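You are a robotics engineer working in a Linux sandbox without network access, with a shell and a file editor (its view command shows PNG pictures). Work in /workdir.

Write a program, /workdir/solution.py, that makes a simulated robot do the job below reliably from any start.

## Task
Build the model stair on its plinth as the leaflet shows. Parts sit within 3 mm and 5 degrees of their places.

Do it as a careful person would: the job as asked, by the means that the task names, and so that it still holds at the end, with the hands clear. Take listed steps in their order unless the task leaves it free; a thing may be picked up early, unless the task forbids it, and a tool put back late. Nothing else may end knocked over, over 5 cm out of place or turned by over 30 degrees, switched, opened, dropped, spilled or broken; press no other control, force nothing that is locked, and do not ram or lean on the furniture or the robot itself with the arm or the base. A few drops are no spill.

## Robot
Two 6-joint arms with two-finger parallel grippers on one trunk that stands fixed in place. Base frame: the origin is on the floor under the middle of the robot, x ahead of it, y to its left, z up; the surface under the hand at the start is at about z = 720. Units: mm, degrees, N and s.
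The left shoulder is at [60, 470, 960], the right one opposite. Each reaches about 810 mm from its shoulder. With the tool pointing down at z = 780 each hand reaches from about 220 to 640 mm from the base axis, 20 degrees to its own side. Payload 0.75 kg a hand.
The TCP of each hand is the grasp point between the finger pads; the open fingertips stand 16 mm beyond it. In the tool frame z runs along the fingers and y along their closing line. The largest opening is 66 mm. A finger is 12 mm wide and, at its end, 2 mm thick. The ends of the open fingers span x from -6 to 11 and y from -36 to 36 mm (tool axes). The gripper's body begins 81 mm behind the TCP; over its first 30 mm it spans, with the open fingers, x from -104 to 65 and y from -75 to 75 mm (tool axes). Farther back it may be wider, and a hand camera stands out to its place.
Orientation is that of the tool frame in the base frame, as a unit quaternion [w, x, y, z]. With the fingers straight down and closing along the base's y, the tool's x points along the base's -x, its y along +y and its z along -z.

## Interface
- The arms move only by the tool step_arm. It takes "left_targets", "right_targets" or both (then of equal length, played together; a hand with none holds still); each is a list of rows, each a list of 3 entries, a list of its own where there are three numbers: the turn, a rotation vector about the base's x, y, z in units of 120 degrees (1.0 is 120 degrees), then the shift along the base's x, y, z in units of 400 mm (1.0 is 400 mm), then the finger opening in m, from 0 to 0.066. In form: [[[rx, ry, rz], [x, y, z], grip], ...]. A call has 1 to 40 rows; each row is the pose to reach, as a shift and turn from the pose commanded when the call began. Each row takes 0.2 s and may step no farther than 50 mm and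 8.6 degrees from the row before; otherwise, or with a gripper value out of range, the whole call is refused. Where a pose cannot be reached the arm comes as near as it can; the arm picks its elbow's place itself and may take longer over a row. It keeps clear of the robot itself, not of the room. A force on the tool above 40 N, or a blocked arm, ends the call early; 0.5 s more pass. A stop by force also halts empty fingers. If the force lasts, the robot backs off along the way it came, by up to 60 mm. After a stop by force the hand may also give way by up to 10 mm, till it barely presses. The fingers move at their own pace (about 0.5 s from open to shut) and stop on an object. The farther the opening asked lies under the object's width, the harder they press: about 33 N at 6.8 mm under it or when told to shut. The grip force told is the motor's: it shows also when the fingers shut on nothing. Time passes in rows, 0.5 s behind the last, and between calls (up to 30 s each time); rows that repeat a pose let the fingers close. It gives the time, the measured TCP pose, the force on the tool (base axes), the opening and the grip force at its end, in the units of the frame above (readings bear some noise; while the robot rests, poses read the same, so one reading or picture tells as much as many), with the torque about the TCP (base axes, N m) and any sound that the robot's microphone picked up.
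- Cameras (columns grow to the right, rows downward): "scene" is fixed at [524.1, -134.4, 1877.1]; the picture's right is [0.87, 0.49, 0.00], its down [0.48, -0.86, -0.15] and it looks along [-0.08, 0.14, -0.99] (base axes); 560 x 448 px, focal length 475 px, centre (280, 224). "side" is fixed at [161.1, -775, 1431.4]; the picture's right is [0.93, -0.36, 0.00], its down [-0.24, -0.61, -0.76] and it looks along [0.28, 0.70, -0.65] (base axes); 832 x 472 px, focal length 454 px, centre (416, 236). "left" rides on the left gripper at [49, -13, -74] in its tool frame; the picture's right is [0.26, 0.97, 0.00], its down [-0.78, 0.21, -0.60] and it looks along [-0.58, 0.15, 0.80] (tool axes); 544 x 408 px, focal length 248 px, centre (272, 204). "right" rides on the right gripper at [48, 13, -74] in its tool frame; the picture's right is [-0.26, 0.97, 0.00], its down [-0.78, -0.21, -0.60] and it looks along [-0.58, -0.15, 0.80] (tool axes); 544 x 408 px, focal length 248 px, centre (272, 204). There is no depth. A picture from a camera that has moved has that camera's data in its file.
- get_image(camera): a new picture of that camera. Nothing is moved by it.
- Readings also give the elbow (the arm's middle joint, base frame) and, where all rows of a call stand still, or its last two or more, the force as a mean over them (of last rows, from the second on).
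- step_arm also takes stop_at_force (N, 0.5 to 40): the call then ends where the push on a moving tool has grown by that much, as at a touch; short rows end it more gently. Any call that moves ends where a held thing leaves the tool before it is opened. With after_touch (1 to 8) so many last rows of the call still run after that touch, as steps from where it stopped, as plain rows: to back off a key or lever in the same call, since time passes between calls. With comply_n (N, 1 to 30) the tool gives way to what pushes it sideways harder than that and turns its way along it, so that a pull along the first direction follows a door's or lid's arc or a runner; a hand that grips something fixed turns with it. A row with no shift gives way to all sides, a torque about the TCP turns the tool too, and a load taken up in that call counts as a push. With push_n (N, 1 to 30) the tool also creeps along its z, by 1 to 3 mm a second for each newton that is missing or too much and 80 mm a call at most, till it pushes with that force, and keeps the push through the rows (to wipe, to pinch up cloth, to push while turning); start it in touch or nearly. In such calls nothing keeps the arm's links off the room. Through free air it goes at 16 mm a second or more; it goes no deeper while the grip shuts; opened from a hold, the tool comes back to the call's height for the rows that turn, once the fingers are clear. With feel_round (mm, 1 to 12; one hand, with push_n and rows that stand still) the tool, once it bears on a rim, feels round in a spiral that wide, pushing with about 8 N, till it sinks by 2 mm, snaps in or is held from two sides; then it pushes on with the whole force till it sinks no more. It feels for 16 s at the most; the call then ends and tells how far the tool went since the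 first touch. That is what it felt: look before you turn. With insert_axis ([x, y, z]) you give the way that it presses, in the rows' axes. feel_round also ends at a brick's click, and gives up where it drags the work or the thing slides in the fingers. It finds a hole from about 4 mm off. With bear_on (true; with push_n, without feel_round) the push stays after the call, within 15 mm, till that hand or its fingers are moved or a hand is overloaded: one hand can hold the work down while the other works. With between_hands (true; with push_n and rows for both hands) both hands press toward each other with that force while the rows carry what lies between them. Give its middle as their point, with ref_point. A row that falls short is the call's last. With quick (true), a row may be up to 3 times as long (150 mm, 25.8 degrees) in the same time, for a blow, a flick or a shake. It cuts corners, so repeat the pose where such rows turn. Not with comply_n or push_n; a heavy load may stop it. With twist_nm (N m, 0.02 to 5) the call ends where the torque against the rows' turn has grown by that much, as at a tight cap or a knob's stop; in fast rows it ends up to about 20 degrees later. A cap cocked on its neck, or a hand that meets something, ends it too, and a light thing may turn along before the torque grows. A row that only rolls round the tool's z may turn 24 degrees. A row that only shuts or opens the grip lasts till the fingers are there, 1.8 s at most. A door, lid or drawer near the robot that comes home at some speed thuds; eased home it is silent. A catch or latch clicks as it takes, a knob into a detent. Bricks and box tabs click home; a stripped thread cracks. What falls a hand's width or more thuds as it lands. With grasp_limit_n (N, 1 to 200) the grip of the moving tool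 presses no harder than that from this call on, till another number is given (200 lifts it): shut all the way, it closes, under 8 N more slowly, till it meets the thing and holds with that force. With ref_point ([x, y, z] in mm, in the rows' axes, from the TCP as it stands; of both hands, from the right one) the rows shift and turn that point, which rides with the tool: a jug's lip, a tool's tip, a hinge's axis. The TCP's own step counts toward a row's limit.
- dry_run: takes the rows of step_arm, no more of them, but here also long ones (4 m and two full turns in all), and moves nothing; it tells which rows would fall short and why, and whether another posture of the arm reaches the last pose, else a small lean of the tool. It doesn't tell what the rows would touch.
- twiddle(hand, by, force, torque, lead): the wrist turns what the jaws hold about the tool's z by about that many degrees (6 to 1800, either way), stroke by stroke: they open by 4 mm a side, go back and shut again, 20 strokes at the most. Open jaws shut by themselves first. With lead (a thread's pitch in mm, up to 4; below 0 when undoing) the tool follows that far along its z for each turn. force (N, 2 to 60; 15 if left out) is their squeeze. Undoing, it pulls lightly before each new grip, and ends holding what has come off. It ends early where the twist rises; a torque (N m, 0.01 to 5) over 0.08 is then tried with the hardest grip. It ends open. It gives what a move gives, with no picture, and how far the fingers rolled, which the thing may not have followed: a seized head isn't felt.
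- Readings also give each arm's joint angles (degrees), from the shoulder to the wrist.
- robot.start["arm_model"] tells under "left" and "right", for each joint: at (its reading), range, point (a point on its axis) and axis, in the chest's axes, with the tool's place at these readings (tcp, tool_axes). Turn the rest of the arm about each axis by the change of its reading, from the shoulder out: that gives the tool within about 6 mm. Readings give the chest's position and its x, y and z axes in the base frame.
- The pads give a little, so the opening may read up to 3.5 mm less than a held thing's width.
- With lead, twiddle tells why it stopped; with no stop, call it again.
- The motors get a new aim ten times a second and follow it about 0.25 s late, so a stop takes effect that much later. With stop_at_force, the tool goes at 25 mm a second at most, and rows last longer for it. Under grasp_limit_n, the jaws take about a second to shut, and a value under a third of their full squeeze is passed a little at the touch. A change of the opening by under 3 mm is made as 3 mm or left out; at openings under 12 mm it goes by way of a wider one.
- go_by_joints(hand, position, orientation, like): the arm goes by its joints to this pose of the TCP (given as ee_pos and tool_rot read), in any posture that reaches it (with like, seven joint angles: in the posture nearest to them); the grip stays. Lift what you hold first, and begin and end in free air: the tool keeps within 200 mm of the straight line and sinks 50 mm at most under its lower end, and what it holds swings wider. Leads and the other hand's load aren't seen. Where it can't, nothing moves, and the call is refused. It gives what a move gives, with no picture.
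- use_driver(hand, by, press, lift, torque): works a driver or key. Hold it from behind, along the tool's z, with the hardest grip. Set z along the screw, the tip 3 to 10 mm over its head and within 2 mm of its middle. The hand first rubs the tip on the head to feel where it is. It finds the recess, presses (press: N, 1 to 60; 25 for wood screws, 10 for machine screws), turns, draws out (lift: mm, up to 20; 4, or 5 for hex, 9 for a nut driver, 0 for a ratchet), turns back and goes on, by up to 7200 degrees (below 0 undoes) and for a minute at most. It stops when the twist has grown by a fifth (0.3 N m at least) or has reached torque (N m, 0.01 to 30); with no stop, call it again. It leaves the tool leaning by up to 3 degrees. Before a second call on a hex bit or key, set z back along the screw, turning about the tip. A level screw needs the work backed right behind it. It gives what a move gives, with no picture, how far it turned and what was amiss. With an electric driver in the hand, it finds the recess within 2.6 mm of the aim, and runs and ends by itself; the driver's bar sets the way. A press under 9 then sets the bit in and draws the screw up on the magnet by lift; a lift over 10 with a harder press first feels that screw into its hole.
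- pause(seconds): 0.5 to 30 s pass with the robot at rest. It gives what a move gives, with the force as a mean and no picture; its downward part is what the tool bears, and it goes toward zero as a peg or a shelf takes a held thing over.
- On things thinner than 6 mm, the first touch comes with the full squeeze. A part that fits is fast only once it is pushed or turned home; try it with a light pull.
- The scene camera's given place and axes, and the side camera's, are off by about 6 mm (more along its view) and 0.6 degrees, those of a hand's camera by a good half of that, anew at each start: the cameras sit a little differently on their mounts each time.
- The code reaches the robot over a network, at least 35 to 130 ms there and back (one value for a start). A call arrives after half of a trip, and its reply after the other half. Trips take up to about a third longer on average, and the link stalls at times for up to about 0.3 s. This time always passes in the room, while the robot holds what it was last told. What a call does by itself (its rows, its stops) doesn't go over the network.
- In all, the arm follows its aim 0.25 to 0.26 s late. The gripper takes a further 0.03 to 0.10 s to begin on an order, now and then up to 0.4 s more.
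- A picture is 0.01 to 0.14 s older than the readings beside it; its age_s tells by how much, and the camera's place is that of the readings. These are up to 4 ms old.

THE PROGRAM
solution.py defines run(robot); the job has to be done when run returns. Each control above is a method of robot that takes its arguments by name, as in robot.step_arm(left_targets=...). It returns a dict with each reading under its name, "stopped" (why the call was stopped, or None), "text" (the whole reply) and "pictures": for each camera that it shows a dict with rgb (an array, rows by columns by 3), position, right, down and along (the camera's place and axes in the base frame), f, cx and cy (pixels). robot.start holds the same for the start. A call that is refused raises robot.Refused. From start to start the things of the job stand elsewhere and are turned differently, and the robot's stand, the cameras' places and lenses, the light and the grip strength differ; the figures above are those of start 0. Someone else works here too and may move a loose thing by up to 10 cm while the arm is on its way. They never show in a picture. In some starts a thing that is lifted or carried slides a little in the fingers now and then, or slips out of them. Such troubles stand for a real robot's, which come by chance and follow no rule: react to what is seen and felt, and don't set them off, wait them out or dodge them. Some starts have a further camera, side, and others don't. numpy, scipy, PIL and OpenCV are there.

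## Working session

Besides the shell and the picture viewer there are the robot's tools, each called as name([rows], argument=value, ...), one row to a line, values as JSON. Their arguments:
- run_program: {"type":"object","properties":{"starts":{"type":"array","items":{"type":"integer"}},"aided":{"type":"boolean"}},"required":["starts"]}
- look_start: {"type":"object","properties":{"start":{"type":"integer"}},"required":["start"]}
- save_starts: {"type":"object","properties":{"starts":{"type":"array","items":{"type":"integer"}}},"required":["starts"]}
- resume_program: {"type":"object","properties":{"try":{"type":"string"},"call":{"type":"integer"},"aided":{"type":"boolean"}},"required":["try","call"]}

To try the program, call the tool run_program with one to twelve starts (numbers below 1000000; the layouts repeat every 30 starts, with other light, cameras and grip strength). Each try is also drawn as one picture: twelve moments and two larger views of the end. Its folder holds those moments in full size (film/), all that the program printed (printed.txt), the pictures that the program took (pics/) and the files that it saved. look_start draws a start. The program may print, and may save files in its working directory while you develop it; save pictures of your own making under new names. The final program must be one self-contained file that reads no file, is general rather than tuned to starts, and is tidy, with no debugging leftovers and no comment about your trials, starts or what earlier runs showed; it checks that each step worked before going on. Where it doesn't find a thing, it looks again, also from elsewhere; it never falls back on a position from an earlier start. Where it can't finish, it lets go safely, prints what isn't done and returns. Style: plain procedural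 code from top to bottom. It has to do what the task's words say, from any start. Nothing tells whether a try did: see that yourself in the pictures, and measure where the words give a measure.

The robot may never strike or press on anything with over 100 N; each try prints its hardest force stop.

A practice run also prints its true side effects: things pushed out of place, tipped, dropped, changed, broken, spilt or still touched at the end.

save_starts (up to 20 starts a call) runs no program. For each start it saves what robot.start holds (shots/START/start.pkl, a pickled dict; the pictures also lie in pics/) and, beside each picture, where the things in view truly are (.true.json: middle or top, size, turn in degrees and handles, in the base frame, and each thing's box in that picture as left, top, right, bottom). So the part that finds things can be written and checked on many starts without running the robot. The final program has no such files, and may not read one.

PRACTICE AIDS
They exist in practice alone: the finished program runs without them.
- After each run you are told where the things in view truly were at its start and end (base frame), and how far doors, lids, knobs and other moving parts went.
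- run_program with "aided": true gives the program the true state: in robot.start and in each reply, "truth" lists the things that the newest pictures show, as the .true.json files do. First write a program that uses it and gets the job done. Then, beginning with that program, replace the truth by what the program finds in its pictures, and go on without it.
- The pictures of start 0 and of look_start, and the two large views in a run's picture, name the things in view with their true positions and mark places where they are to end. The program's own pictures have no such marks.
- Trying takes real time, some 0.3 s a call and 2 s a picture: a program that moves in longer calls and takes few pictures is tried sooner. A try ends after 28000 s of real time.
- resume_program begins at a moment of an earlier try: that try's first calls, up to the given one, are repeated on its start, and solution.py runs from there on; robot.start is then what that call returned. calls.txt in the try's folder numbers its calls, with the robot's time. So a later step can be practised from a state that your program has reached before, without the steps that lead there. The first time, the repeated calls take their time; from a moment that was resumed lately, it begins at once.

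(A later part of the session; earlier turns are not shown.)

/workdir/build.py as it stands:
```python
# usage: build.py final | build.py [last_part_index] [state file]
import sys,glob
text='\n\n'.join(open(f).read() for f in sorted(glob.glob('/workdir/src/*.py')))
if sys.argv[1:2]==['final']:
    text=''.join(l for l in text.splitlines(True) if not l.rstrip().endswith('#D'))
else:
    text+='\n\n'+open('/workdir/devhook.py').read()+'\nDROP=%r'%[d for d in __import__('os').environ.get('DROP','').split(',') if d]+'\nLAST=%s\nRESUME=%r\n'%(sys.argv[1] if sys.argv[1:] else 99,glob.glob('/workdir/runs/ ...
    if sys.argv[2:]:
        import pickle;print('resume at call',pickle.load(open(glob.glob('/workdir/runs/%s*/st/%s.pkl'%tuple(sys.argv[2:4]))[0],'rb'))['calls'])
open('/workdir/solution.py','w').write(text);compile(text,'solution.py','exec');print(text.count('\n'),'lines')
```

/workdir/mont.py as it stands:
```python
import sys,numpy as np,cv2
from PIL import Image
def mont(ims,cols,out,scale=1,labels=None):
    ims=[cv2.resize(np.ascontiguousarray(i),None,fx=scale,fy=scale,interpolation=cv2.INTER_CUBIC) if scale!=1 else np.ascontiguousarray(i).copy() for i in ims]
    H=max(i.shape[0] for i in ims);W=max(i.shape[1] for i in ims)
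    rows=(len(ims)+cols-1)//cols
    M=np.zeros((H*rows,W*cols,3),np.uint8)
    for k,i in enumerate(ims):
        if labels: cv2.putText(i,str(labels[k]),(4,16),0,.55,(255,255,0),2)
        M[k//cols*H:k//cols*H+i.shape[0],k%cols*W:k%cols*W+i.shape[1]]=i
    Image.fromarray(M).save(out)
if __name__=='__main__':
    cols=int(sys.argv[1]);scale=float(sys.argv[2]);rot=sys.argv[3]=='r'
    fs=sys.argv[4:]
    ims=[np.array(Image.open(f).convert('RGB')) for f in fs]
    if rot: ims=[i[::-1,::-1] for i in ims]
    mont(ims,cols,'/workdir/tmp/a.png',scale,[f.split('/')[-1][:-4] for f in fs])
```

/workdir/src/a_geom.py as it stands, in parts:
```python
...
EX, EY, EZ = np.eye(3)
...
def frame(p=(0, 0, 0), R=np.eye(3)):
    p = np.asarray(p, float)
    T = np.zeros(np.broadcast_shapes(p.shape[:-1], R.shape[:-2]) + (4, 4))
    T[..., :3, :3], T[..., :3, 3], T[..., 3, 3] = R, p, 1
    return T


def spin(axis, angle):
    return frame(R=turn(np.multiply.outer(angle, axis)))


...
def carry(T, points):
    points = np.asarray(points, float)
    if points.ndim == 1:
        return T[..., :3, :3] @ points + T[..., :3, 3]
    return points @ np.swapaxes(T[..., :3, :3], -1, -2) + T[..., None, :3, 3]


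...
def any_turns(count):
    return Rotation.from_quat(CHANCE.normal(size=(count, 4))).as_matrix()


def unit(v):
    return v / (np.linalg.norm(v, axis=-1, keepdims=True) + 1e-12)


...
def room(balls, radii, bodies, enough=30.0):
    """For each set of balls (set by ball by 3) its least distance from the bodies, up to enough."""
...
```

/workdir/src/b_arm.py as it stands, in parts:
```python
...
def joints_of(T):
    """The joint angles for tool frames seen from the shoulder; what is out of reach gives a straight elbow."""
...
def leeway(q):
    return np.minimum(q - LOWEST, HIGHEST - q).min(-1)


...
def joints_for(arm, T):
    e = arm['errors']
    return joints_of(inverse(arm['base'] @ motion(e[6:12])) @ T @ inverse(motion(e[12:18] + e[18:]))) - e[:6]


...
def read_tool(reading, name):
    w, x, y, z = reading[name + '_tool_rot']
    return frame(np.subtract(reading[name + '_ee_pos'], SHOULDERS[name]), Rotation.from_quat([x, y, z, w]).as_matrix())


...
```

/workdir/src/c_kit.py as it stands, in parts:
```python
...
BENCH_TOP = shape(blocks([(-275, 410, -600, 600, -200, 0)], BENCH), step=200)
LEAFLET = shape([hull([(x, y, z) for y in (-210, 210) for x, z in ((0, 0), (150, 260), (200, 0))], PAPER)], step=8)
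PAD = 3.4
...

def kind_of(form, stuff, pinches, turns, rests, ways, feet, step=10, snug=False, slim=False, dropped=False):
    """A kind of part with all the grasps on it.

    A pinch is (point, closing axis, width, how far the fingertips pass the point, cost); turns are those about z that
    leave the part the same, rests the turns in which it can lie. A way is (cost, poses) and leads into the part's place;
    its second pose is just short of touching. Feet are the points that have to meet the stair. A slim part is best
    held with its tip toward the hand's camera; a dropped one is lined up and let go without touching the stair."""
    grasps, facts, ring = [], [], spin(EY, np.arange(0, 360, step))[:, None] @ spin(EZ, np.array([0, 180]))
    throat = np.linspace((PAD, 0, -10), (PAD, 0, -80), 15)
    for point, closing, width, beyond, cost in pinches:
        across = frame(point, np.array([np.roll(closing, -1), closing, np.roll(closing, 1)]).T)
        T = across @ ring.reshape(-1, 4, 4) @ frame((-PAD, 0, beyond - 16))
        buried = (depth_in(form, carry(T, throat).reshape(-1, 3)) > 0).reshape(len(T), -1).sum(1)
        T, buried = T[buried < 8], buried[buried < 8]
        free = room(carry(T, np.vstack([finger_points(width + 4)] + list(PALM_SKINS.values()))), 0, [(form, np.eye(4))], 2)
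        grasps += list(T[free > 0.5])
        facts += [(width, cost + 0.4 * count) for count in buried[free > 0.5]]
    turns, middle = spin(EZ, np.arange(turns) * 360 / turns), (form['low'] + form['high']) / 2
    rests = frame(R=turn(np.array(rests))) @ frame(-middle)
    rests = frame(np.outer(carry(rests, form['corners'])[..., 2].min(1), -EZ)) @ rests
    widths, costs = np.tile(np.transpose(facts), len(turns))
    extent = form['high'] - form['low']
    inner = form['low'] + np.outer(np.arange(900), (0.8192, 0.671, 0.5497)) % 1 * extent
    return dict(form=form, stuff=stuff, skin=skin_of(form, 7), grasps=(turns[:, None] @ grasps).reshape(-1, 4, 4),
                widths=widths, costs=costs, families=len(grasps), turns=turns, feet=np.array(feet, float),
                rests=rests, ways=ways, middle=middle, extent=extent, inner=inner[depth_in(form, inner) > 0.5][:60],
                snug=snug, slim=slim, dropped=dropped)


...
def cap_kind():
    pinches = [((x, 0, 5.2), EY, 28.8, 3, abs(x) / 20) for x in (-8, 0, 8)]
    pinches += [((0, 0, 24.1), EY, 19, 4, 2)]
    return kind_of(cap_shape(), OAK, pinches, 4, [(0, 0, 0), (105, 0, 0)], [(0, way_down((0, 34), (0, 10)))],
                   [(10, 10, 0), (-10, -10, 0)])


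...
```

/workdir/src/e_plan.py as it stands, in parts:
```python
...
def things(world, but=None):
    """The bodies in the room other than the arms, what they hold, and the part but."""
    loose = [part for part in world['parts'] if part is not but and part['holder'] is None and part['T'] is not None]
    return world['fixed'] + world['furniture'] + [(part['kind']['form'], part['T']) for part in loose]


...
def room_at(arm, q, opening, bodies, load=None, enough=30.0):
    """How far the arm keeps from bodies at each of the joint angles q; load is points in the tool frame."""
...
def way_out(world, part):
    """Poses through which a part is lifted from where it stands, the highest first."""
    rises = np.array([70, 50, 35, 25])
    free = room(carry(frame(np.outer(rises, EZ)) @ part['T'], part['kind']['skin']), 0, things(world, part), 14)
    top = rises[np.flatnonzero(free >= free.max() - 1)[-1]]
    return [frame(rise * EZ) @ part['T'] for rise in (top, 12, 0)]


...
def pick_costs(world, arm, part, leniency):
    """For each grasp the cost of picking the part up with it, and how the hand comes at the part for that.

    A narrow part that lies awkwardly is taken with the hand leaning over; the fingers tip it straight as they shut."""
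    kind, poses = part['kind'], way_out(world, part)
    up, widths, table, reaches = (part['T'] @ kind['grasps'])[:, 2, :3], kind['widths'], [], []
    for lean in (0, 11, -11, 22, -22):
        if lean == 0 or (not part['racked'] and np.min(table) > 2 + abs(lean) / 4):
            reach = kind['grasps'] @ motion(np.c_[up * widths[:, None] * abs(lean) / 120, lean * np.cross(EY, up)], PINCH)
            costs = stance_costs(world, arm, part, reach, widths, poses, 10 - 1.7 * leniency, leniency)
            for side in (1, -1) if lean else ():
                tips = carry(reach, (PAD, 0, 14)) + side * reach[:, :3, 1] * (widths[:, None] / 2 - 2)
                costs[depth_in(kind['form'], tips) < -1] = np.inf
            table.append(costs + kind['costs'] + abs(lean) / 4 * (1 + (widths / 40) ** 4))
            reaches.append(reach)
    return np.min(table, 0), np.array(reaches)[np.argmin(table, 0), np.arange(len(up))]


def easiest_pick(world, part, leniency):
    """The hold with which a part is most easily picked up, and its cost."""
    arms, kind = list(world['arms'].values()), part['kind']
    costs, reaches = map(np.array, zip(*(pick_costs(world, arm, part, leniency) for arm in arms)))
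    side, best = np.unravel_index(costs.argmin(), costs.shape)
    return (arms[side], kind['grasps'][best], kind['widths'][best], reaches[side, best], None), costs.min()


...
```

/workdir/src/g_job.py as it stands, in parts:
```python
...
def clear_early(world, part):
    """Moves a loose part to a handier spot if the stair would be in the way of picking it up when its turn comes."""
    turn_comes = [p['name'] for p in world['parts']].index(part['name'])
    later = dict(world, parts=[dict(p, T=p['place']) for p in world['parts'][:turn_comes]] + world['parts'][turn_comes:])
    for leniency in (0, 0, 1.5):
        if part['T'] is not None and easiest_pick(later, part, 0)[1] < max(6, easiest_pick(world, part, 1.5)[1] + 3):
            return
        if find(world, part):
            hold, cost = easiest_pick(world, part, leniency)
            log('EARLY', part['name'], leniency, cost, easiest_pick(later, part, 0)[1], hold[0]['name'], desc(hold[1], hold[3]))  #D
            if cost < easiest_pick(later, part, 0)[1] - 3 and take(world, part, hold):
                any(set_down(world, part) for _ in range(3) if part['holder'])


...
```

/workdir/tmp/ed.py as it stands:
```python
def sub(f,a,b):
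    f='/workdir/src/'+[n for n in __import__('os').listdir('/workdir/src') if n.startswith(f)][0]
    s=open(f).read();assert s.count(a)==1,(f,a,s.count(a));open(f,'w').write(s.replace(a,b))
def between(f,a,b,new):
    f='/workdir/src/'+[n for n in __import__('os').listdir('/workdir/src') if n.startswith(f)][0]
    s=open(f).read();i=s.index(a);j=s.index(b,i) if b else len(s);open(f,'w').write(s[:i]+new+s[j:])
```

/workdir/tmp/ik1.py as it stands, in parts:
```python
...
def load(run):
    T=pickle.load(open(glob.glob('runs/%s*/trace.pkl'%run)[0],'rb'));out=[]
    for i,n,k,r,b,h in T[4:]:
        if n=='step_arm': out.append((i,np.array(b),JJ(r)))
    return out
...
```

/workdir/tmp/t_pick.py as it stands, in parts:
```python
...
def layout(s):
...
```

View /workdir/tmp/a.png

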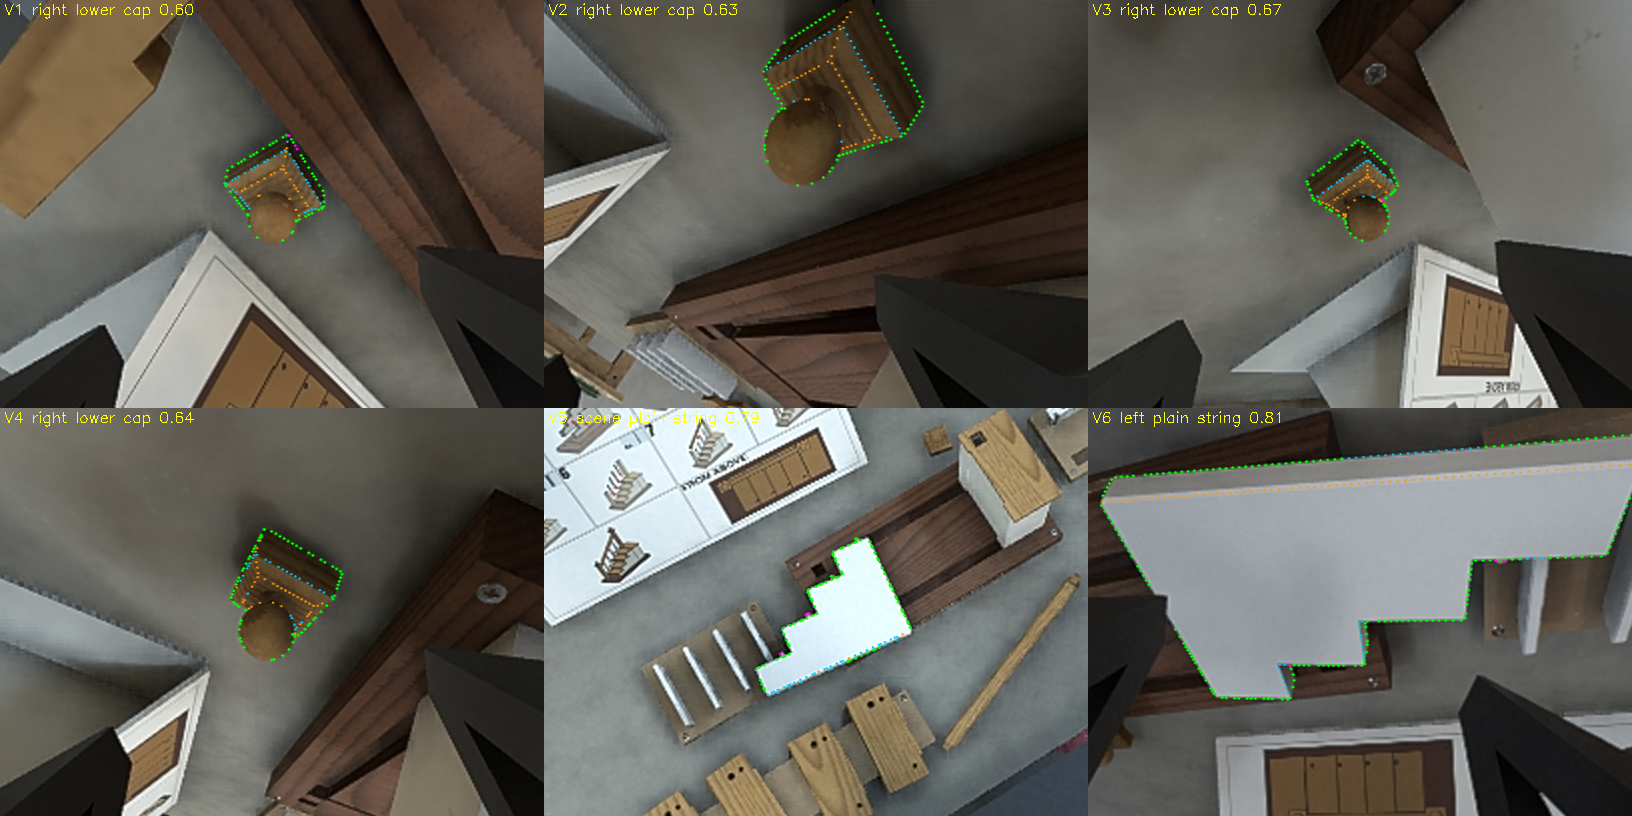

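```bash
cd /workdir; for d in runs/03[3-9]*; do echo -n "${d#runs/} "; grep -E "survey (lower|upper)" $d/log.txt | sed -E 's/.*\(array\(\[ *([-0-9.]+) *, *([-0-9.]+).*/\1 \2/' | awk '{printf "(%d,%d) ",$1,$2}'; echo -n "E:$(grep -c EARLY $d/log.txt)"; echo; done | awk '{printf "%s | ", $0; if (NR%2==0) print ""}'; echo; cat dev.py | head -40
```

```text
033_start1 (-193,-206) (45,166) E:0 | 033_start6 (-204,-68) (-204,43) E:0 | 
034_start0 (-240,-478) (-212,-254) E:0 | 034_start11 (-146,53) (-171,-141) E:0 | 
034_start14 (-223,-264) (-47,-223) E:0 | 034_start4 (-247,161) (-234,-321) E:0 | 
034_start5 (-222,-275) (-53,-253) E:0 | 034_start7 (-197,-300) (-51,-241) E:0 | 
035_start10 (-160,310) (-153,299) E:0 | 035_start12 (88,167) (-61,-198) E:0 | 
035_start2 (-154,140) (-152,138) E:0 | 035_start3 (-164,-132) (-205,-287) E:4 | 
035_start8 (-154,13) (-200,-152) E:0 | 035_start9 (0,11) (0,11) E:0 | 
036_start13 (-207,-58) (-126,-136) E:0 | 036_start24 (-184,-106) (-142,33) E:3 | 
036_start26 (89,-161) (-193,-124) E:6 | 036_start40 (120,-63) (-163,-254) E:3 | 
036_start42 (87,167) (-61,-198) E:0 | 036_start63 (-206,-288) (-165,-132) E:0 | 
037_start15 (-197,-262) (-228,-46) E:0 | 037_start16 (-167,-121) (-207,-265) E:0 | 
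037_start17 (137,-164) (-48,-196) E:0 | 037_start18 (-127,-136) (-225,-158) E:0 | 
037_start19 (-189,-171) (-188,-275) E:0 | 037_start20 (-234,-263) (-161,-164) E:0 | 
038_start21 (-182,-197) (-168,-134) E:0 | 038_start22 (-205,-360) (-177,-250) E:0 | 
039_start23 (-180,-333) (-42,-282) E:0 | 039_start25 (-183,-244) (-189,8) E:0 | 
039_start27 (96,-9) (-215,-355) E:3 | 039_start28 (-221,23) (-170,-40) E:0 | 

import sys,pickle,glob,time
sys.path.insert(0,'/workdir')
from mont import mont
RESUME=None;LAST=99;DROP=[]
for _f in sorted(glob.glob('/workdir/src/*.py'))+['/workdir/devhook.py']: exec(compile(open(_f).read(),_f,'exec'),globals())
DEV['save']=False
def load_shot(run,n):
    d=pickle.load(open(glob.glob('/workdir/runs/%s*/dbg/%d.pkl'%(run,n))[0],'rb'))
    v=view_of(dict(rgb=cv2.imdecode(d['png'],1),f=d['f'],cx=d['centre'][0]+.5,cy=d['centre'][1]+.5),d['T'])
    d['view']=v;d['edges']={k:(x.astype(float) if x.dtype==np.float32 else x) for k,x in d['edges'].items()};d['edges']['view']=v
    return d
def world_at(run,d,tag=None):
    """world as at a shot (arms at their believed tool poses)"""
    world=dict(parts=parts_list(),fixed=[(f,np.eye(4)) for f in [PLINTH]+RACKS])
    load_state(world,sorted(glob.glob('/workdir/runs/%s*/st/%s.pkl'%(run,tag or '*')))[0])
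    P=d['poses']
    for n,a in world['arms'].items():
        a['width']=P[n][1];a['q']=joints_for(a,P[n][0]);a['held']=None
    for p in world['parts']:
        p['T']=None
        if p['name'] in P:
            T,p['done'],p['holder']=P[p['name']]
            p['T']=T if not p['holder'] else inverse(P[p['holder']][0])@T
            if p['holder']: world['arms'][p['holder']]['held']=p
    return world
```

```bash
cd /workdir; cat > tmp/t_cap.py <<'EOF'
# t_cap.py layout run : map of pick costs for a cap
import sys;sys.path.insert(0,'/workdir');sys.path.insert(0,'/workdir/tmp')
import t_pick,time
from dev import *
s=int(sys.argv[1]);w=t_pick.layout(s);p=w['parts'][17];rng=np.random.default_rng(0)
w['furniture'].append((LEAFLET,pickle.load(open(glob.glob('runs/%s*/st/plain_string.pkl'%sys.argv[2])[0],'rb'))['leaflet']));print(w['furniture'][-1][1][:2,3].round(),len(p['kind']['grasps']))
for a in w['arms'].values(): a.update(held=None,width=66,opening=66)
t=time.time();print('    ',' '.join('%4d'%y for y in range(-440,300,45)))
for x in (185,150,120,95,50,0,-50,-95,-130,-170,-210,-245):
    row=[]
    for y in range(-440,300,45):
        p['T']=frame((x,y,0))@spin(EZ,rng.uniform(0,90))
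        if room(carry(p['T'][None],p['kind']['skin']),0,[b for b in things(w,p) if b[0] is not BENCH_TOP])[0]<4: row.append('   .');continue
        c=easiest_pick(w,p,0)[1];row.append('%4.0f'%c if c<99 else '%3.0f*'%easiest_pick(w,p,1.5)[1])
    print('%4d'%x,' '.join(row),flush=True)
print(time.time()-t)
EOF
export OMP_NUM_THREADS=1; python3 tmp/t_cap.py 27 039_start27 > tmp/o1.txt &
sleep 8; cat > tmp/e.py <<'EOF'
import sys; sys.path.insert(0,'/workdir/tmp')
from ed import *
sub('c','''        across = frame(point, np.array([np.roll(closing, -1), closing, np.roll(closing, 1)]).T)
''','''        side = unit(np.cross(closing, EX if closing[2] == 1 else EZ))
        across = frame(point, np.array([side, closing, np.cross(side, closing)]).T)
''')
sub('c','''    pinches += [((0, 0, 24.1), EY, 19, 4, 2)]
''','''    pinches += [((0, 0, 24.1), carry(spin(EZ, yaw) @ spin(EX, tilt), EY), 19, 4, 2 + tilt / 15)
                for yaw in (0, 22.5, 45, 67.5) for tilt in (0, 18, 36)]
''')
sub('c',"[(10, 10, 0), (-10, -10, 0)])","[(10, 10, 0), (-10, -10, 0)], leans=())")
sub('c',"step=10, snug=False, slim=False, dropped=False):","step=10, snug=False, slim=False, dropped=False,\n            leans=(11, -11, 22, -22)):")
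sub('c',"snug=snug, slim=slim, dropped=dropped)","snug=snug, slim=slim, dropped=dropped, leans=leans)")
sub('e',"for lean in (0, 11, -11, 22, -22):","for lean in (0, *kind['leans']):")
EOF
python3 tmp/e.py; python3 tmp/t_cap.py 27 039_start27 > tmp/o2.txt; wait; cat tmp/o1.txt tmp/o2.txt
```

```text
[144. 199.] 1024
     -440 -395 -350 -305 -260 -215 -170 -125  -80  -35   10   55  100  145  190  235  280
 185    2    2    2    2    2    2    3    5 inf* inf*    .    .    .    .    .    .    .
 150    2    2    3    3    2    2    2    8  17* inf*    .    .    .    .    .    .    .
 120    2    2    3    2    2    2    6    8 inf* inf*    .    .    .    .    2    2    2
  95    2    .    .    .    .    .    5    6 inf*    .    5    4    .    2    2    2    2
  50    2    .    .    .    .    .    .    .    .    .    .    .    .    .    .    .    .
   0    2    .    .    .    .    .    .    .    .    .    .    .    .    .    .    .    .
 -50    .    . inf*  10*    8    4    .    .    .    .    .    .    .    .    .    .    .
 -95    .    .    .    .    .    .    3    .    2    2    .    .    .    .    .    .    .
-130    .    .    .    .    .    .    2    .    .    .    2    2    .    .    .    .    .
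-170    .    .    2    2    2    2    2    2    .    .    .    .    .    .    .    .    .
-210    5  12*    5    2    2    2    2    2    2    2    .    .    .    .    .    .    .
-245 inf* inf*    5    5    5    4    2    2    3    2    2    2    2    .    .    .    2
16.709295511245728
[144. 199.] 1832
     -440 -395 -350 -305 -260 -215 -170 -125  -80  -35   10   55  100  145  190  235  280
 185    2    2    2    2    2    2    3    5 inf* inf*    .    .    .    .    .    .    .
 150    2    2    2    2    2    2    2    4 inf* inf*    .    .    .    .    .    .    .
 120    2    2    2    2    2    2    3    3 inf* inf*    .    .    .    .    2    2    2
  95    2    .    .    .    .    .    2    4 inf*    .    3    3    .    2    2    2    2
  50    2    .    .    .    .    .    .    .    .    .    .    .    .    .    .    .    .
   0    2    .    .    .    .    .    .    .    .    .    .    .    .    .    .    .    .
 -50    .    .  12*    4    2    3    .    .    .    .    .    .    .    .    .    .    .
 -95    .    .    .    .    .    .    2    .    2    2    .    .    .    .    .    .    .
-130    .    .    .    .    .    .    2    .    .    .    2    2    .    .    .    .    .
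-170    .    .    2    2    2    2    2    2    .    .    .    .    .    .    .    .    .
-210    7    4    2    2    2    2    2    2    2    2    .    .    .    .    .    .    .
-245 inf*    4    3    2    2    2    2    2    2    2    2    2    2    .    .    .    2
21.301007509231567
```

```bash
cd /workdir; cat > tmp/t_c2.py <<'EOF'
import sys;sys.path.insert(0,'/workdir');sys.path.insert(0,'/workdir/tmp')
import t_pick,time
from dev import *
w=t_pick.layout(27);p=w['parts'][17]
w['furniture'].append((LEAFLET,pickle.load(open(glob.glob('runs/039_start27/st/plain_string.pkl')[0],'rb'))['leaflet']))
for a in w['arms'].values(): a.update(held=None,width=66,opening=66)
for x,y in ((113,-97),(95,-80),(120,-80),(150,-80),(120,-35),(150,-35),(185,-60)):
    p['T']=frame((x,y,0))@spin(EZ,170);out=[]
    for a in w['arms'].values():
        G=frame((x,y,24.1),any_turns(150000))@frame((-PAD,0,-12))
        q=joints_for(a,G);k=np.flatnonzero((leeway(q)>-1)&(leeway(joints_for(a,G@frame(-40*EZ)))>-1)&(G[:,2,2]<0))
        if not len(k): continue
        r=np.min([room_at(a,joints_for(a,G[k]@frame(-b*EZ)),27,things(w,p)) for b in (0,20,40)],0);b=k[r.argmax()]
        out.append('%s n%d best %.1f dir %s cl %s camside %s'%(a['name'],(r>0).sum(),r.max(),G[b,:3,2].round(2),G[b,:3,1].round(2),G[b,:3,0].round(1)))
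    print(x,y,[round(easiest_pick(w,p,l)[1],1) for l in (0,1.5,3)],*out,sep='  ')
EOF
OMP_NUM_THREADS=1 python3 tmp/t_c2.py
```

```text
bash: 12239 Killed                     OMP_NUM_THREADS=1 python3 tmp/t_c2.py
```

```bash
cd /workdir; sed -i 's/        if not len(k): continue/        if not len(k): continue\n        k=k[:2500]/; s/150000/40000/' tmp/t_c2.py; OMP_NUM_THREADS=1 python3 tmp/t_c2.py
```

```text
113  -97  [np.float64(inf), np.float64(inf), np.float64(inf)]  right n19 best 10.5 dir [ 0.    0.62 -0.78] cl [0.76 0.51 0.41] camside [-0.7  0.6  0.5]
95  -80  [np.float64(inf), np.float64(inf), np.float64(inf)]  right n1 best 1.1 dir [-0.07  0.72 -0.69] cl [0.88 0.38 0.3 ] camside [-0.5  0.6  0.7]
120  -80  [np.float64(inf), np.float64(inf), np.float64(inf)]  right n6 best 3.2 dir [ 0.1   0.64 -0.77] cl [0.75 0.46 0.48] camside [-0.7  0.6  0.4]
150  -80  [np.float64(inf), np.float64(inf), np.float64(inf)]  right n17 best 9.4 dir [ 0.25  0.76 -0.6 ] cl [0.68 0.3  0.67] camside [-0.7  0.6  0.4]
120  -35  [np.float64(inf), np.float64(inf), np.float64(inf)]  right n0 best -5.8 dir [ 0.59  0.09 -0.8 ] cl [-0.59  0.73 -0.35] camside [-0.6 -0.7 -0.5]
150  -35  [np.float64(inf), np.float64(inf), np.float64(inf)]  right n0 best -6.4 dir [ 0.36  0.61 -0.71] cl [0.37 0.6  0.7 ] camside [-0.9  0.5  0. ]
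185  -60  [np.float64(inf), np.float64(inf), np.float64(inf)]  right n2 best 2.3 dir [ 0.52  0.61 -0.6 ] cl [-0.01  0.71  0.71] camside [-0.9  0.4 -0.4]
```

```bash
cd /workdir; cat > tmp/t_c3.py <<'EOF'
import sys;sys.path.insert(0,'/workdir');sys.path.insert(0,'/workdir/tmp')
import t_pick,time
from dev import *
w=t_pick.layout(27);p=w['parts'][17];k=p['kind']
for a in w['arms'].values(): a.update(held=None,width=66,opening=66)
a=w['arms']['right'];p['T']=frame((113,-97,0))@spin(EZ,170)
G=p['T']@k['grasps'];d=G[:,:3,2]@[0,.62,-.78]+G[:,:3,1]@[.76,.51,.41]
for b in np.argsort(-d)[:8]:
    F=np.array([G[b]@frame(-x*EZ) for x in (0,12,28,50)]+[T@k['grasps'][b] for T in way_out(w,p)]);q=joints_for(a,F)
    print(G[b,:3,2].round(2),G[b,:3,1].round(2),k['widths'][b],leeway(q).round(),room_at(a,q,29,things(w,p)).round(),q[0].round())
print([(c,(k['costs']==c).sum()) for c in np.unique(k['costs'])])
EOF
OMP_NUM_THREADS=1 python3 tmp/t_c3.py
```

```text
[-0.07  0.56 -0.82] [0.78 0.55 0.31] 19.0 [-5. -3. -0.  3. -2. -3. -5.] [14. 19. 20. 28. 17. 17. 14.] [25. 71. 36. 36. 66. 62.]
[ 0.04  0.45 -0.89] [0.78 0.55 0.31] 19.0 [1. 3. 6. 9. 4. 2. 1.] [ 1.  1.  8. 10.  4. -4.  1.] [28. 65. 44. 26. 58. 69.]
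[ 0.15  0.32 -0.94] [0.78 0.55 0.31] 19.0 [ 4.  6.  9. 12.  6.  5.  4.] [-10.  -7.  -4.  -2. -10. -10. -10.] [32. 62. 48. 14. 53. 78.]
[ 0.15  0.55 -0.82] [0.93 0.21 0.31] 19.0 [ 7.  9. 12. 16. 10.  9.  7.] [-8. -3.  2. -1. -8. -8. -8.] [28. 59. 61. 38. 42. 75.]
[-0.13  0.43 -0.89] [0.51 0.8  0.31] 19.0 [-15. -14. -13. -13. -13. -14. -15.] [ 2.  4.  6. 20.  0.  1.  2.] [27. 81. 11. 26. 83. 54.]
[ 0.21  0.4  -0.89] [0.93 0.21 0.31] 19.0 [ 8. 10. 13. 17. 11.  9.  8.] [-20. -19.  -6.  -7. -20. -20. -20.] [31. 58. 59. 20. 42. 92.]
[-0.28  0.49 -0.82] [0.51 0.8  0.31] 19.0 [-17. -16. -14. -13. -14. -15. -17.] [-1. -3.  2. 19.  1. -6. -1.] [25. 83. 11. 34. 89. 51.]
[ 0.02  0.35 -0.94] [0.51 0.8  0.31] 19.0 [-4. -2.  1.  4. -2. -3. -4.] [-3. -3. -4. 12. -4. -2. -3.] [30. 70. 32. 19. 68. 55.]
[(np.float64(0.0), np.int64(248)), (np.float64(0.4), np.int64(528)), (np.float64(0.8), np.int64(40)), (np.float64(1.2000000000000002), np.int64(48)), (np.float64(2.0), np.int64(656)), (np.float64(2.4), np.int64(16)), (np.float64(3.2), np.int64(296))]
```

```bash
cd /workdir; python3 -c "
import pickle
s=pickle.load(open('shots/0/start.pkl','rb'))
for j in s['arm_model']['right']['joints'] if 'joints' in s['arm_model']['right'] else s['arm_model']['right']: print(j)
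" | cut -c1-200
cat > tmp/e.py <<'EOF'
import sys; sys.path.insert(0,'/workdir/tmp')
from ed import *
sub('c',"for yaw in (0, 22.5, 45, 67.5) for tilt in (0, 18, 36)]","for yaw in range(0, 90, 10) for tilt in (0, 10, 19, 26)]")
sub('g',"for leniency in (0, 0, 1.5):","for leniency in (0, 0, 1.5, 3):")
EOF
python3 tmp/e.py; OMP_NUM_THREADS=1 python3 tmp/t_c3.py | tail -1;  OMP_NUM_THREADS=1 python3 tmp/t_c2.py | cut -c1-80; grep -n "HIGHEST" -r old/*/ 2>/dev/null | grep "np.array" | cut -c1-200
```

```text
at
range
point
axis
slides
tcp
tool_axes
[(np.float64(0.0), np.int64(248)), (np.float64(0.4), np.int64(528)), (np.float64(0.8), np.int64(40)), (np.float64(1.2000000000000002), np.int64(48)), (np.float64(2.0), np.int64(1504)), (np.float64(2.4), np.int64(32)), (np.float64(2.6666666666666665), np.int64(1360)), (np.float64(3.2666666666666666), np.int64(512)), (np.float64(3.7333333333333334), np.int64(216))]
113  -97  [np.float64(5.3), np.float64(4.9), np.float64(4.9)]  right n19 best 10
95  -80  [np.float64(inf), np.float64(inf), np.float64(15.6)]  right n1 best 1.1
120  -80  [np.float64(inf), np.float64(inf), np.float64(17.9)]  right n6 best 3.
150  -80  [np.float64(inf), np.float64(inf), np.float64(7.9)]  right n17 best 9.
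120  -35  [np.float64(inf), np.float64(inf), np.float64(6.2)]  right n0 best -5.
150  -35  [np.float64(inf), np.float64(inf), np.float64(inf)]  right n0 best -6.
185  -60  [np.float64(inf), np.float64(inf), np.float64(inf)]  right n2 best 2.3
old/v1/src/b_arm.py:5:LOWEST, HIGHEST = np.array([-150, -70, 24, -166, 10, -166]), np.array([150, 66, 170, 166, 112, 166])
old/v2/b_arm.py:5:LOWEST, HIGHEST = np.array([-150, -70, 24, -166, 10, -166]), np.array([150, 66, 170, 166, 112, 166])
old/v3/b_arm.py:5:LOWEST, HIGHEST = np.array([-150, -70, 24, -166, 10, -166]), np.array([150, 66, 170, 166, 112, 166])
old/v4/b_arm.py:5:LOWEST, HIGHEST = np.array([-150, -70, 24, -166, 10, -166]), np.array([150, 66, 170, 166, 112, 166])
old/v5/b_arm.py:5:LOWEST, HIGHEST = np.array([-150, -70, 24, -166, 10, -166]), np.array([150, 66, 170, 166, 112, 166])
old/v6/b_arm.py:5:LOWEST, HIGHEST = np.array([-150, -70, 24, -166, 10, -166]), np.array([150, 66, 170, 166, 112, 166])
old/v7/b_arm.py:5:LOWEST, HIGHEST = np.array([-150, -70, 24, -166, 10, -166]), np.array([150, 66, 170, 166, 112, 166])
```

```bash
cd /workdir; python3 -c "
import pickle
s=pickle.load(open('shots/0/start.pkl','rb'));m=s['arm_model']['right']
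print(m['at'],m['range'],m['axis'])
import sys;sys.path.insert(0,'/workdir')
from dev import *
print(joints_of(read_tool(s,'right')))
"
```

```text
[51.89, 15.76, 0.0, 77.38, -0.02, 87.77, 51.66] [[-175.0, 175.0], [-104.0, 70.0], [0.0, 0.0], [2.0, 178.0], [-175.0, 175.0], [-105.0, 126.0], [-175.0, 175.0]] [[0.0, 0.0, 1.0], [-0.7868, 0.6172, 0.0], [0.0, 0.0, 0.0], [-0.7868, 0.6172, 0.0], [0.6163, 0.7856, -0.0548], [-0.7868, 0.6172, -0.0003], [-0.0096, -0.0127, -0.9999]]
[51.9  15.61 77.59 -0.07 87.63 51.67]
```

```bash
cd /workdir; mkdir -p old/v8; cp src/*.py old/v8/; python3 build.py; df -h /workdir | tail -1; du -sh runs
```

```text
2065 lines
/dev/vda        252G  9.6G   72G  12% /
7.6G	runs
```

run_program(starts=[27,51,52,53,55,58])

```text
start 27: the program ran to its end; ended at 1772 s after 908 calls; force stops 0; side effects: none; picture: runs/040_start27/film.png
truly, at the start (base frame, mm): plain string middle [465.0, -310.0, 790.0], turned -90.0 degrees; bored string middle [525.0, -310.0, 790.0], turned -90.0 degrees; riser middle [465.0, 322.0, 739.0], turned -90.0 degrees; tread middle [311.0, 387.0, 732.0], turned -85.0 degrees; spindle middle [355.0, -235.0, 786.0], turned -90.0 degrees; riser middle [465.0, 284.0, 739.0], turned -90.0 degrees; tread middle [311.0, 308.0, 732.0], turned -86.0 degrees; spindle middle [355.0, -275.0, 786.0], turned -90.0 degrees; riser middle [465.0, 246.0, 739.0], turned -90.0 degrees; tread middle [293.0, 216.0, 732.0], turned -93.0 degrees; spindle middle [355.0, -315.0, 786.0], turned -90.0 degrees; riser middle [465.0, 208.0, 739.0], turned -90.0 degrees; tread middle [299.0, 140.0, 732.0], turned -94.0 degrees; spindle middle [355.0, -355.0, 786.0], turned -90.0 degrees; handrail middle [300.0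, -30.0, 728.0], turned 111.0 degrees; short newel post middle [307.0, -430.0, 804.0], turned -90.0 degrees
truly, at the end (base frame, mm): plain string middle [423.0, -1.0, 796.0], turned -90.0 degrees; bored string middle [507.0, -1.0, 796.0], turned -90.0 degrees; riser middle [465.0, -51.0, 839.0], turned -90.0 degrees; tread middle [466.0, 67.0, 768.0], turned -90.0 degrees; spindle middle [507.0, 67.0, 814.0], turned 10.0 degrees; riser middle [465.0, -7.0, 809.0], turned -90.0 degrees; tread middle [465.0, -65.0, 858.0], turned -90.0 degrees; spindle middle [507.0, 23.0, 844.0], turned 49.0 degrees; riser middle [465.0, 36.0, 779.0], turned 90.0 degrees; tread middle [465.0, 23.0, 798.0], turned -90.0 degrees; spindle middle [507.0, -21.0, 874.0], turned 10.0 degrees; riser middle [465.0, 81.0, 749.0], turned 90.0 degrees; tread middle [465.0, -21.0, 828.0], turned -90.0 degrees; spindle middle [507.0, -65.0, 904.0], turned -9.0 degrees; handrail middle [507.0, 1.0, 923.0], turned -90.0 degrees; short newel post middle [507.0, 108.0, 804.0], turned -89.0 degrees
The stair is built.

start 51: the program ran to its end; ended at 1558 s after 823 calls; force stops 0; side effects: none; picture: runs/040_start51/film.png
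truly, at the start (base frame, mm): plain string middle [465.0, -210.0, 790.0], turned -90.0 degrees; bored string middle [525.0, -210.0, 790.0], turned -90.0 degrees; riser middle [465.0, 422.0, 739.0], turned -90.0 degrees; tread middle [289.0, 494.0, 732.0], turned -92.0 degrees; spindle middle [355.0, -135.0, 786.0], turned -90.0 degrees; riser middle [465.0, 384.0, 739.0], turned -90.0 degrees; tread middle [299.0, 416.0, 732.0], turned -84.0 degrees; spindle middle [355.0, -175.0, 786.0], turned -90.0 degrees; riser middle [465.0, 346.0, 739.0], turned -90.0 degrees; tread middle [305.0, 325.0, 732.0], turned -88.0 degrees; spindle middle [355.0, -215.0, 786.0], turned -90.0 degrees; riser middle [465.0, 308.0, 739.0], turned -90.0 degrees; tread middle [303.0, 247.0, 732.0], turned -83.0 degrees; spindle middle [355.0, -255.0, 786.0], turned -90.0 degrees; handrail middle [362.0, 34.0, 728.0], turned -89.0 degrees; short newel post middle [307.0, -330.0, 804.0], turned -90.0 degrees
truly, at the end (base frame, mm): plain string middle [423.0, 99.0, 796.0], turned -90.0 degrees; bored string middle [507.0, 99.0, 796.0], turned -90.0 degrees; riser middle [465.0, 49.0, 839.0], turned -90.0 degrees; tread middle [466.0, 35.0, 858.0], turned -90.0 degrees; spindle middle [507.0, 167.0, 814.0], turned 9.0 degrees; riser middle [465.0, 93.0, 809.0], turned -90.0 degrees; tread middle [466.0, 123.0, 798.0], turned -90.0 degrees; spindle middle [507.0, 123.0, 844.0], turned -31.0 degrees; riser middle [465.0, 137.0, 779.0], turned -90.0 degrees; tread middle [465.0, 79.0, 828.0], turned -90.0 degrees; spindle middle [507.0, 80.0, 874.0], turned 10.0 degrees; riser middle [465.0, 181.0, 749.0], turned -90.0 degrees; tread middle [466.0, 167.0, 768.0], turned -90.0 degrees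; spindle middle [507.0, 36.0, 904.0], turned 150.0 degrees; handrail middle [507.0, 101.0, 923.0], turned -90.0 degrees; short newel post middle [507.0, 208.0, 804.0], turned -90.0 degrees
The stair is built.

start 52: the program ran to its end; ended at 2021 s after 1000 calls; force stops 0; side effects: none; picture: runs/040_start52/film.png
truly, at the start (base frame, mm): plain string middle [515.0, -310.0, 790.0], turned -90.0 degrees; bored string middle [575.0, -310.0, 790.0], turned -90.0 degrees; riser middle [515.0, 322.0, 739.0], turned -90.0 degrees; tread middle [352.0, 392.0, 732.0], turned -90.0 degrees; spindle middle [405.0, -235.0, 786.0], turned -90.0 degrees; riser middle [515.0, 284.0, 739.0], turned -90.0 degrees; tread middle [346.0, 299.0, 732.0], turned -87.0 degrees; spindle middle [405.0, -275.0, 786.0], turned -90.0 degrees; riser middle [515.0, 246.0, 739.0], turned -90.0 degrees; tread middle [361.0, 217.0, 732.0], turned -85.0 degrees; spindle middle [405.0, -315.0, 786.0], turned -90.0 degrees; riser middle [515.0, 208.0, 739.0], turned -90.0 degrees; tread middle [366.0, 141.0, 732.0], turned -89.0 degrees; spindle middle [405.0, -355.0, 786.0], turned -90.0 degrees; handrail middle [389.0, -68.0, 728.0], turned 73.0 degrees; short newel post middle [357.0, -430.0, 804.0], turned -90.0 degrees
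truly, at the end (base frame, mm): plain string middle [474.0, -1.0, 797.0], turned -90.0 degrees; bored string middle [557.0, -1.0, 796.0], turned -90.0 degrees; riser middle [515.0, -51.0, 839.0], turned 90.0 degrees; tread middle [515.0, -65.0, 858.0], turned -90.0 degrees; spindle middle [557.0, 68.0, 814.0], turned 125.0 degrees; riser middle [515.0, -7.0, 809.0], turned -90.0 degrees; tread middle [516.0, -21.0, 828.0], turned -90.0 degrees; spindle middle [557.0, 24.0, 844.0], turned 11.0 degrees; riser middle [515.0, 37.0, 779.0], turned -90.0 degrees; tread middle [515.0, 23.0, 798.0], turned -90.0 degrees; spindle middle [557.0, -20.0, 874.0], turned 10.0 degrees; riser middle [515.0, 81.0, 749.0], turned -90.0 degrees; tread middle [515.0, 68.0, 768.0], turned -90.0 degrees; spindle middle [557.0, -64.0, 904.0], turned -149.0 degrees; handrail middle [557.0, 1.0, 923.0], turned -90.0 degrees; short newel post middle [557.0, 108.0, 804.0], turned -90.0 degrees
The stair is built.

start 53: the program ran to its end; ended at 2099 s after 1221 calls; force stops 0; side effects: none; picture: runs/040_start53/film.png
truly, at the start (base frame, mm): plain string middle [515.0, -360.0, 790.0], turned -90.0 degrees; bored string middle [575.0, -360.0, 790.0], turned -90.0 degrees; riser middle [515.0, 272.0, 739.0], turned -90.0 degrees; tread middle [357.0, 337.0, 732.0], turned -90.0 degrees; spindle middle [405.0, -285.0, 786.0], turned -90.0 degrees; riser middle [515.0, 234.0, 739.0], turned -90.0 degrees; tread middle [362.0, 249.0, 732.0], turned -94.0 degrees; spindle middle [405.0, -325.0, 786.0], turned -90.0 degrees; riser middle [515.0, 196.0, 739.0], turned -90.0 degrees; tread middle [360.0, 161.0, 732.0], turned -88.0 degrees; spindle middle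 [405.0, -365.0, 786.0], turned -90.0 degrees; riser middle [515.0, 158.0, 739.0], turned -90.0 degrees; tread middle [352.0, 90.0, 732.0], turned -90.0 degrees; spindle middle [405.0, -405.0, 786.0], turned -90.0 degrees; handrail middle [309.0, -145.0, 728.0], turned 75.0 degrees; short newel post middle [357.0, -480.0, 804.0], turned -90.0 degrees
truly, at the end (base frame, mm): plain string middle [473.0, -51.0, 796.0], turned -90.0 degrees; bored string middle [557.0, -51.0, 796.0], turned -90.0 degrees; riser middle [515.0, -101.0, 839.0], turned 90.0 degrees; tread middle [515.0, -27.0, 798.0], turned -90.0 degrees; spindle middle [557.0, 17.0, 814.0], turned -70.0 degrees; riser middle [515.0, -57.0, 809.0], turned 90.0 degrees; tread middle [516.0, -71.0, 828.0], turned -90.0 degrees; spindle middle [557.0, -27.0, 844.0], turned 51.0 degrees; riser middle [515.0, -13.0, 779.0], turned -90.0 degrees; tread middle [515.0, -114.0, 858.0], turned -90.0 degrees; spindle middle [557.0, -70.0, 874.0], turned 32.0 degrees; riser middle [515.0, 31.0, 749.0], turned -90.0 degrees; tread middle [516.0, 17.0, 768.0], turned -90.0 degrees; spindle middle [557.0, -115.0, 904.0], turned 10.0 degrees; handrail middle [557.0, -51.0, 923.0], turned -90.0 degrees; short newel post middle [557.0, 58.0, 804.0], turned -90.0 degrees
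The stair is built.

start 55: the program ran to its end; ended at 1945 s after 1079 calls; force stops 0; side effects: none; picture: runs/040_start55/film.png
truly, at the start (base frame, mm): plain string middle [565.0, -310.0, 790.0], turned -90.0 degrees; bored string middle [625.0, -310.0, 790.0], turned -90.0 degrees; riser middle [565.0, 322.0, 739.0], turned -90.0 degrees; tread middle [393.0, 389.0, 732.0], turned -94.0 degrees; spindle middle [455.0, -235.0, 786.0], turned -90.0 degrees; riser middle [565.0, 284.0, 739.0], turned -90.0 degrees; tread middle [391.0, 305.0, 732.0], turned -91.0 degrees; spindle middle [455.0, -275.0, 786.0], turned -90.0 degrees; riser middle [565.0, 246.0, 739.0], turned -90.0 degrees; tread middle [400.0, 229.0, 732.0], turned -96.0 degrees; spindle middle [455.0, -315.0, 786.0], turned -90.0 degrees; riser middle [565.0, 208.0, 739.0], turned -90.0 degrees; tread middle [416.0, 145.0, 732.0], turned -89.0 degrees; spindle middle [455.0, -355.0, 786.0], turned -90.0 degrees; handrail middle [438.0, -56.0, 728.0], turned -98.0 degrees; short newel post middle [407.0, -430.0, 804.0], turned -90.0 degrees
truly, at the end (base frame, mm): plain string middle [523.0, -1.0, 796.0], turned -90.0 degrees; bored string middle [607.0, -1.0, 796.0], turned -90.0 degrees; riser middle [565.0, -51.0, 839.0], turned 90.0 degrees; tread middle [564.0, -65.0, 858.0], turned -90.0 degrees; spindle middle [607.0, 68.0, 814.0], turned 129.0 degrees; riser middle [565.0, -7.0, 809.0], turned -90.0 degrees; tread middle [565.0, -20.0, 828.0], turned -90.0 degrees; spindle middle [607.0, 23.0, 844.0], turned -50.0 degrees; riser middle [565.0, 37.0, 779.0], turned -90.0 degrees; tread middle [565.0, 67.0, 768.0], turned -90.0 degrees; spindle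 middle [607.0, -20.0, 874.0], turned 30.0 degrees; riser middle [565.0, 81.0, 749.0], turned -90.0 degrees; tread middle [565.0, 24.0, 798.0], turned -90.0 degrees; spindle middle [607.0, -64.0, 904.0], turned -149.0 degrees; handrail middle [607.0, 0.0, 923.0], turned -90.0 degrees; short newel post middle [607.0, 108.0, 804.0], turned 90.0 degrees
The stair is built.

start 58: the program ran to its end; ended at 1625 s after 867 calls; force stops 0; side effects: none; picture: runs/040_start58/film.png
truly, at the start (base frame, mm): plain string middle [465.0, -360.0, 790.0], turned -90.0 degrees; bored string middle [525.0, -360.0, 790.0], turned -90.0 degrees; riser middle [465.0, 272.0, 739.0], turned -90.0 degrees; tread middle [296.0, 342.0, 732.0], turned -90.0 degrees; spindle middle [355.0, -285.0, 786.0], turned -90.0 degrees; riser middle [465.0, 234.0, 739.0], turned -90.0 degrees; tread middle [305.0, 254.0, 732.0], turned -93.0 degrees; spindle middle [355.0, -325.0, 786.0], turned -90.0 degrees; riser middle [465.0, 196.0, 739.0], turned -90.0 degrees; tread middle [305.0, 172.0, 732.0], turned -83.0 degrees; spindle middle [355.0, -365.0, 786.0], turned -90.0 degrees; riser middle [465.0, 158.0, 739.0], turned -90.0 degrees; tread middle [302.0, 90.0, 732.0], turned -90.0 degrees; spindle middle [355.0, -405.0, 786.0], turned -90.0 degrees; handrail middle [359.0, -112.0, 728.0], turned -85.0 degrees; short newel post middle [307.0, -480.0, 804.0], turned -90.0 degrees
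truly, at the end (base frame, mm): plain string middle [423.0, -51.0, 797.0], turned -90.0 degrees; bored string middle [507.0, -51.0, 796.0], turned -90.0 degrees; riser middle [465.0, -101.0, 839.0], turned 90.0 degrees; tread middle [465.0, -114.0, 858.0], turned -90.0 degrees; spindle middle [507.0, 17.0, 814.0], turned 30.0 degrees; riser middle [465.0, -57.0, 809.0], turned -90.0 degrees; tread middle [465.0, -71.0, 828.0], turned -90.0 degrees; spindle middle [507.0, -27.0, 844.0], turned 70.0 degrees; riser middle [465.0, -14.0, 779.0], turned -90.0 degrees; tread middle [465.0, -26.0, 798.0], turned -90.0 degrees; spindle middle [507.0, -71.0, 874.0], turned 11.0 degrees; riser middle [465.0, 31.0, 749.0], turned -90.0 degrees; tread middle [465.0, 17.0, 768.0], turned -90.0 degrees; spindle middle [507.0, -115.0, 904.0], turned 171.0 degrees; handrail middle [507.0, -49.0, 923.0], turned -90.0 degrees; short newel post middle [507.0, 58.0, 804.0], turned -90.0 degrees
The stair is built.
```

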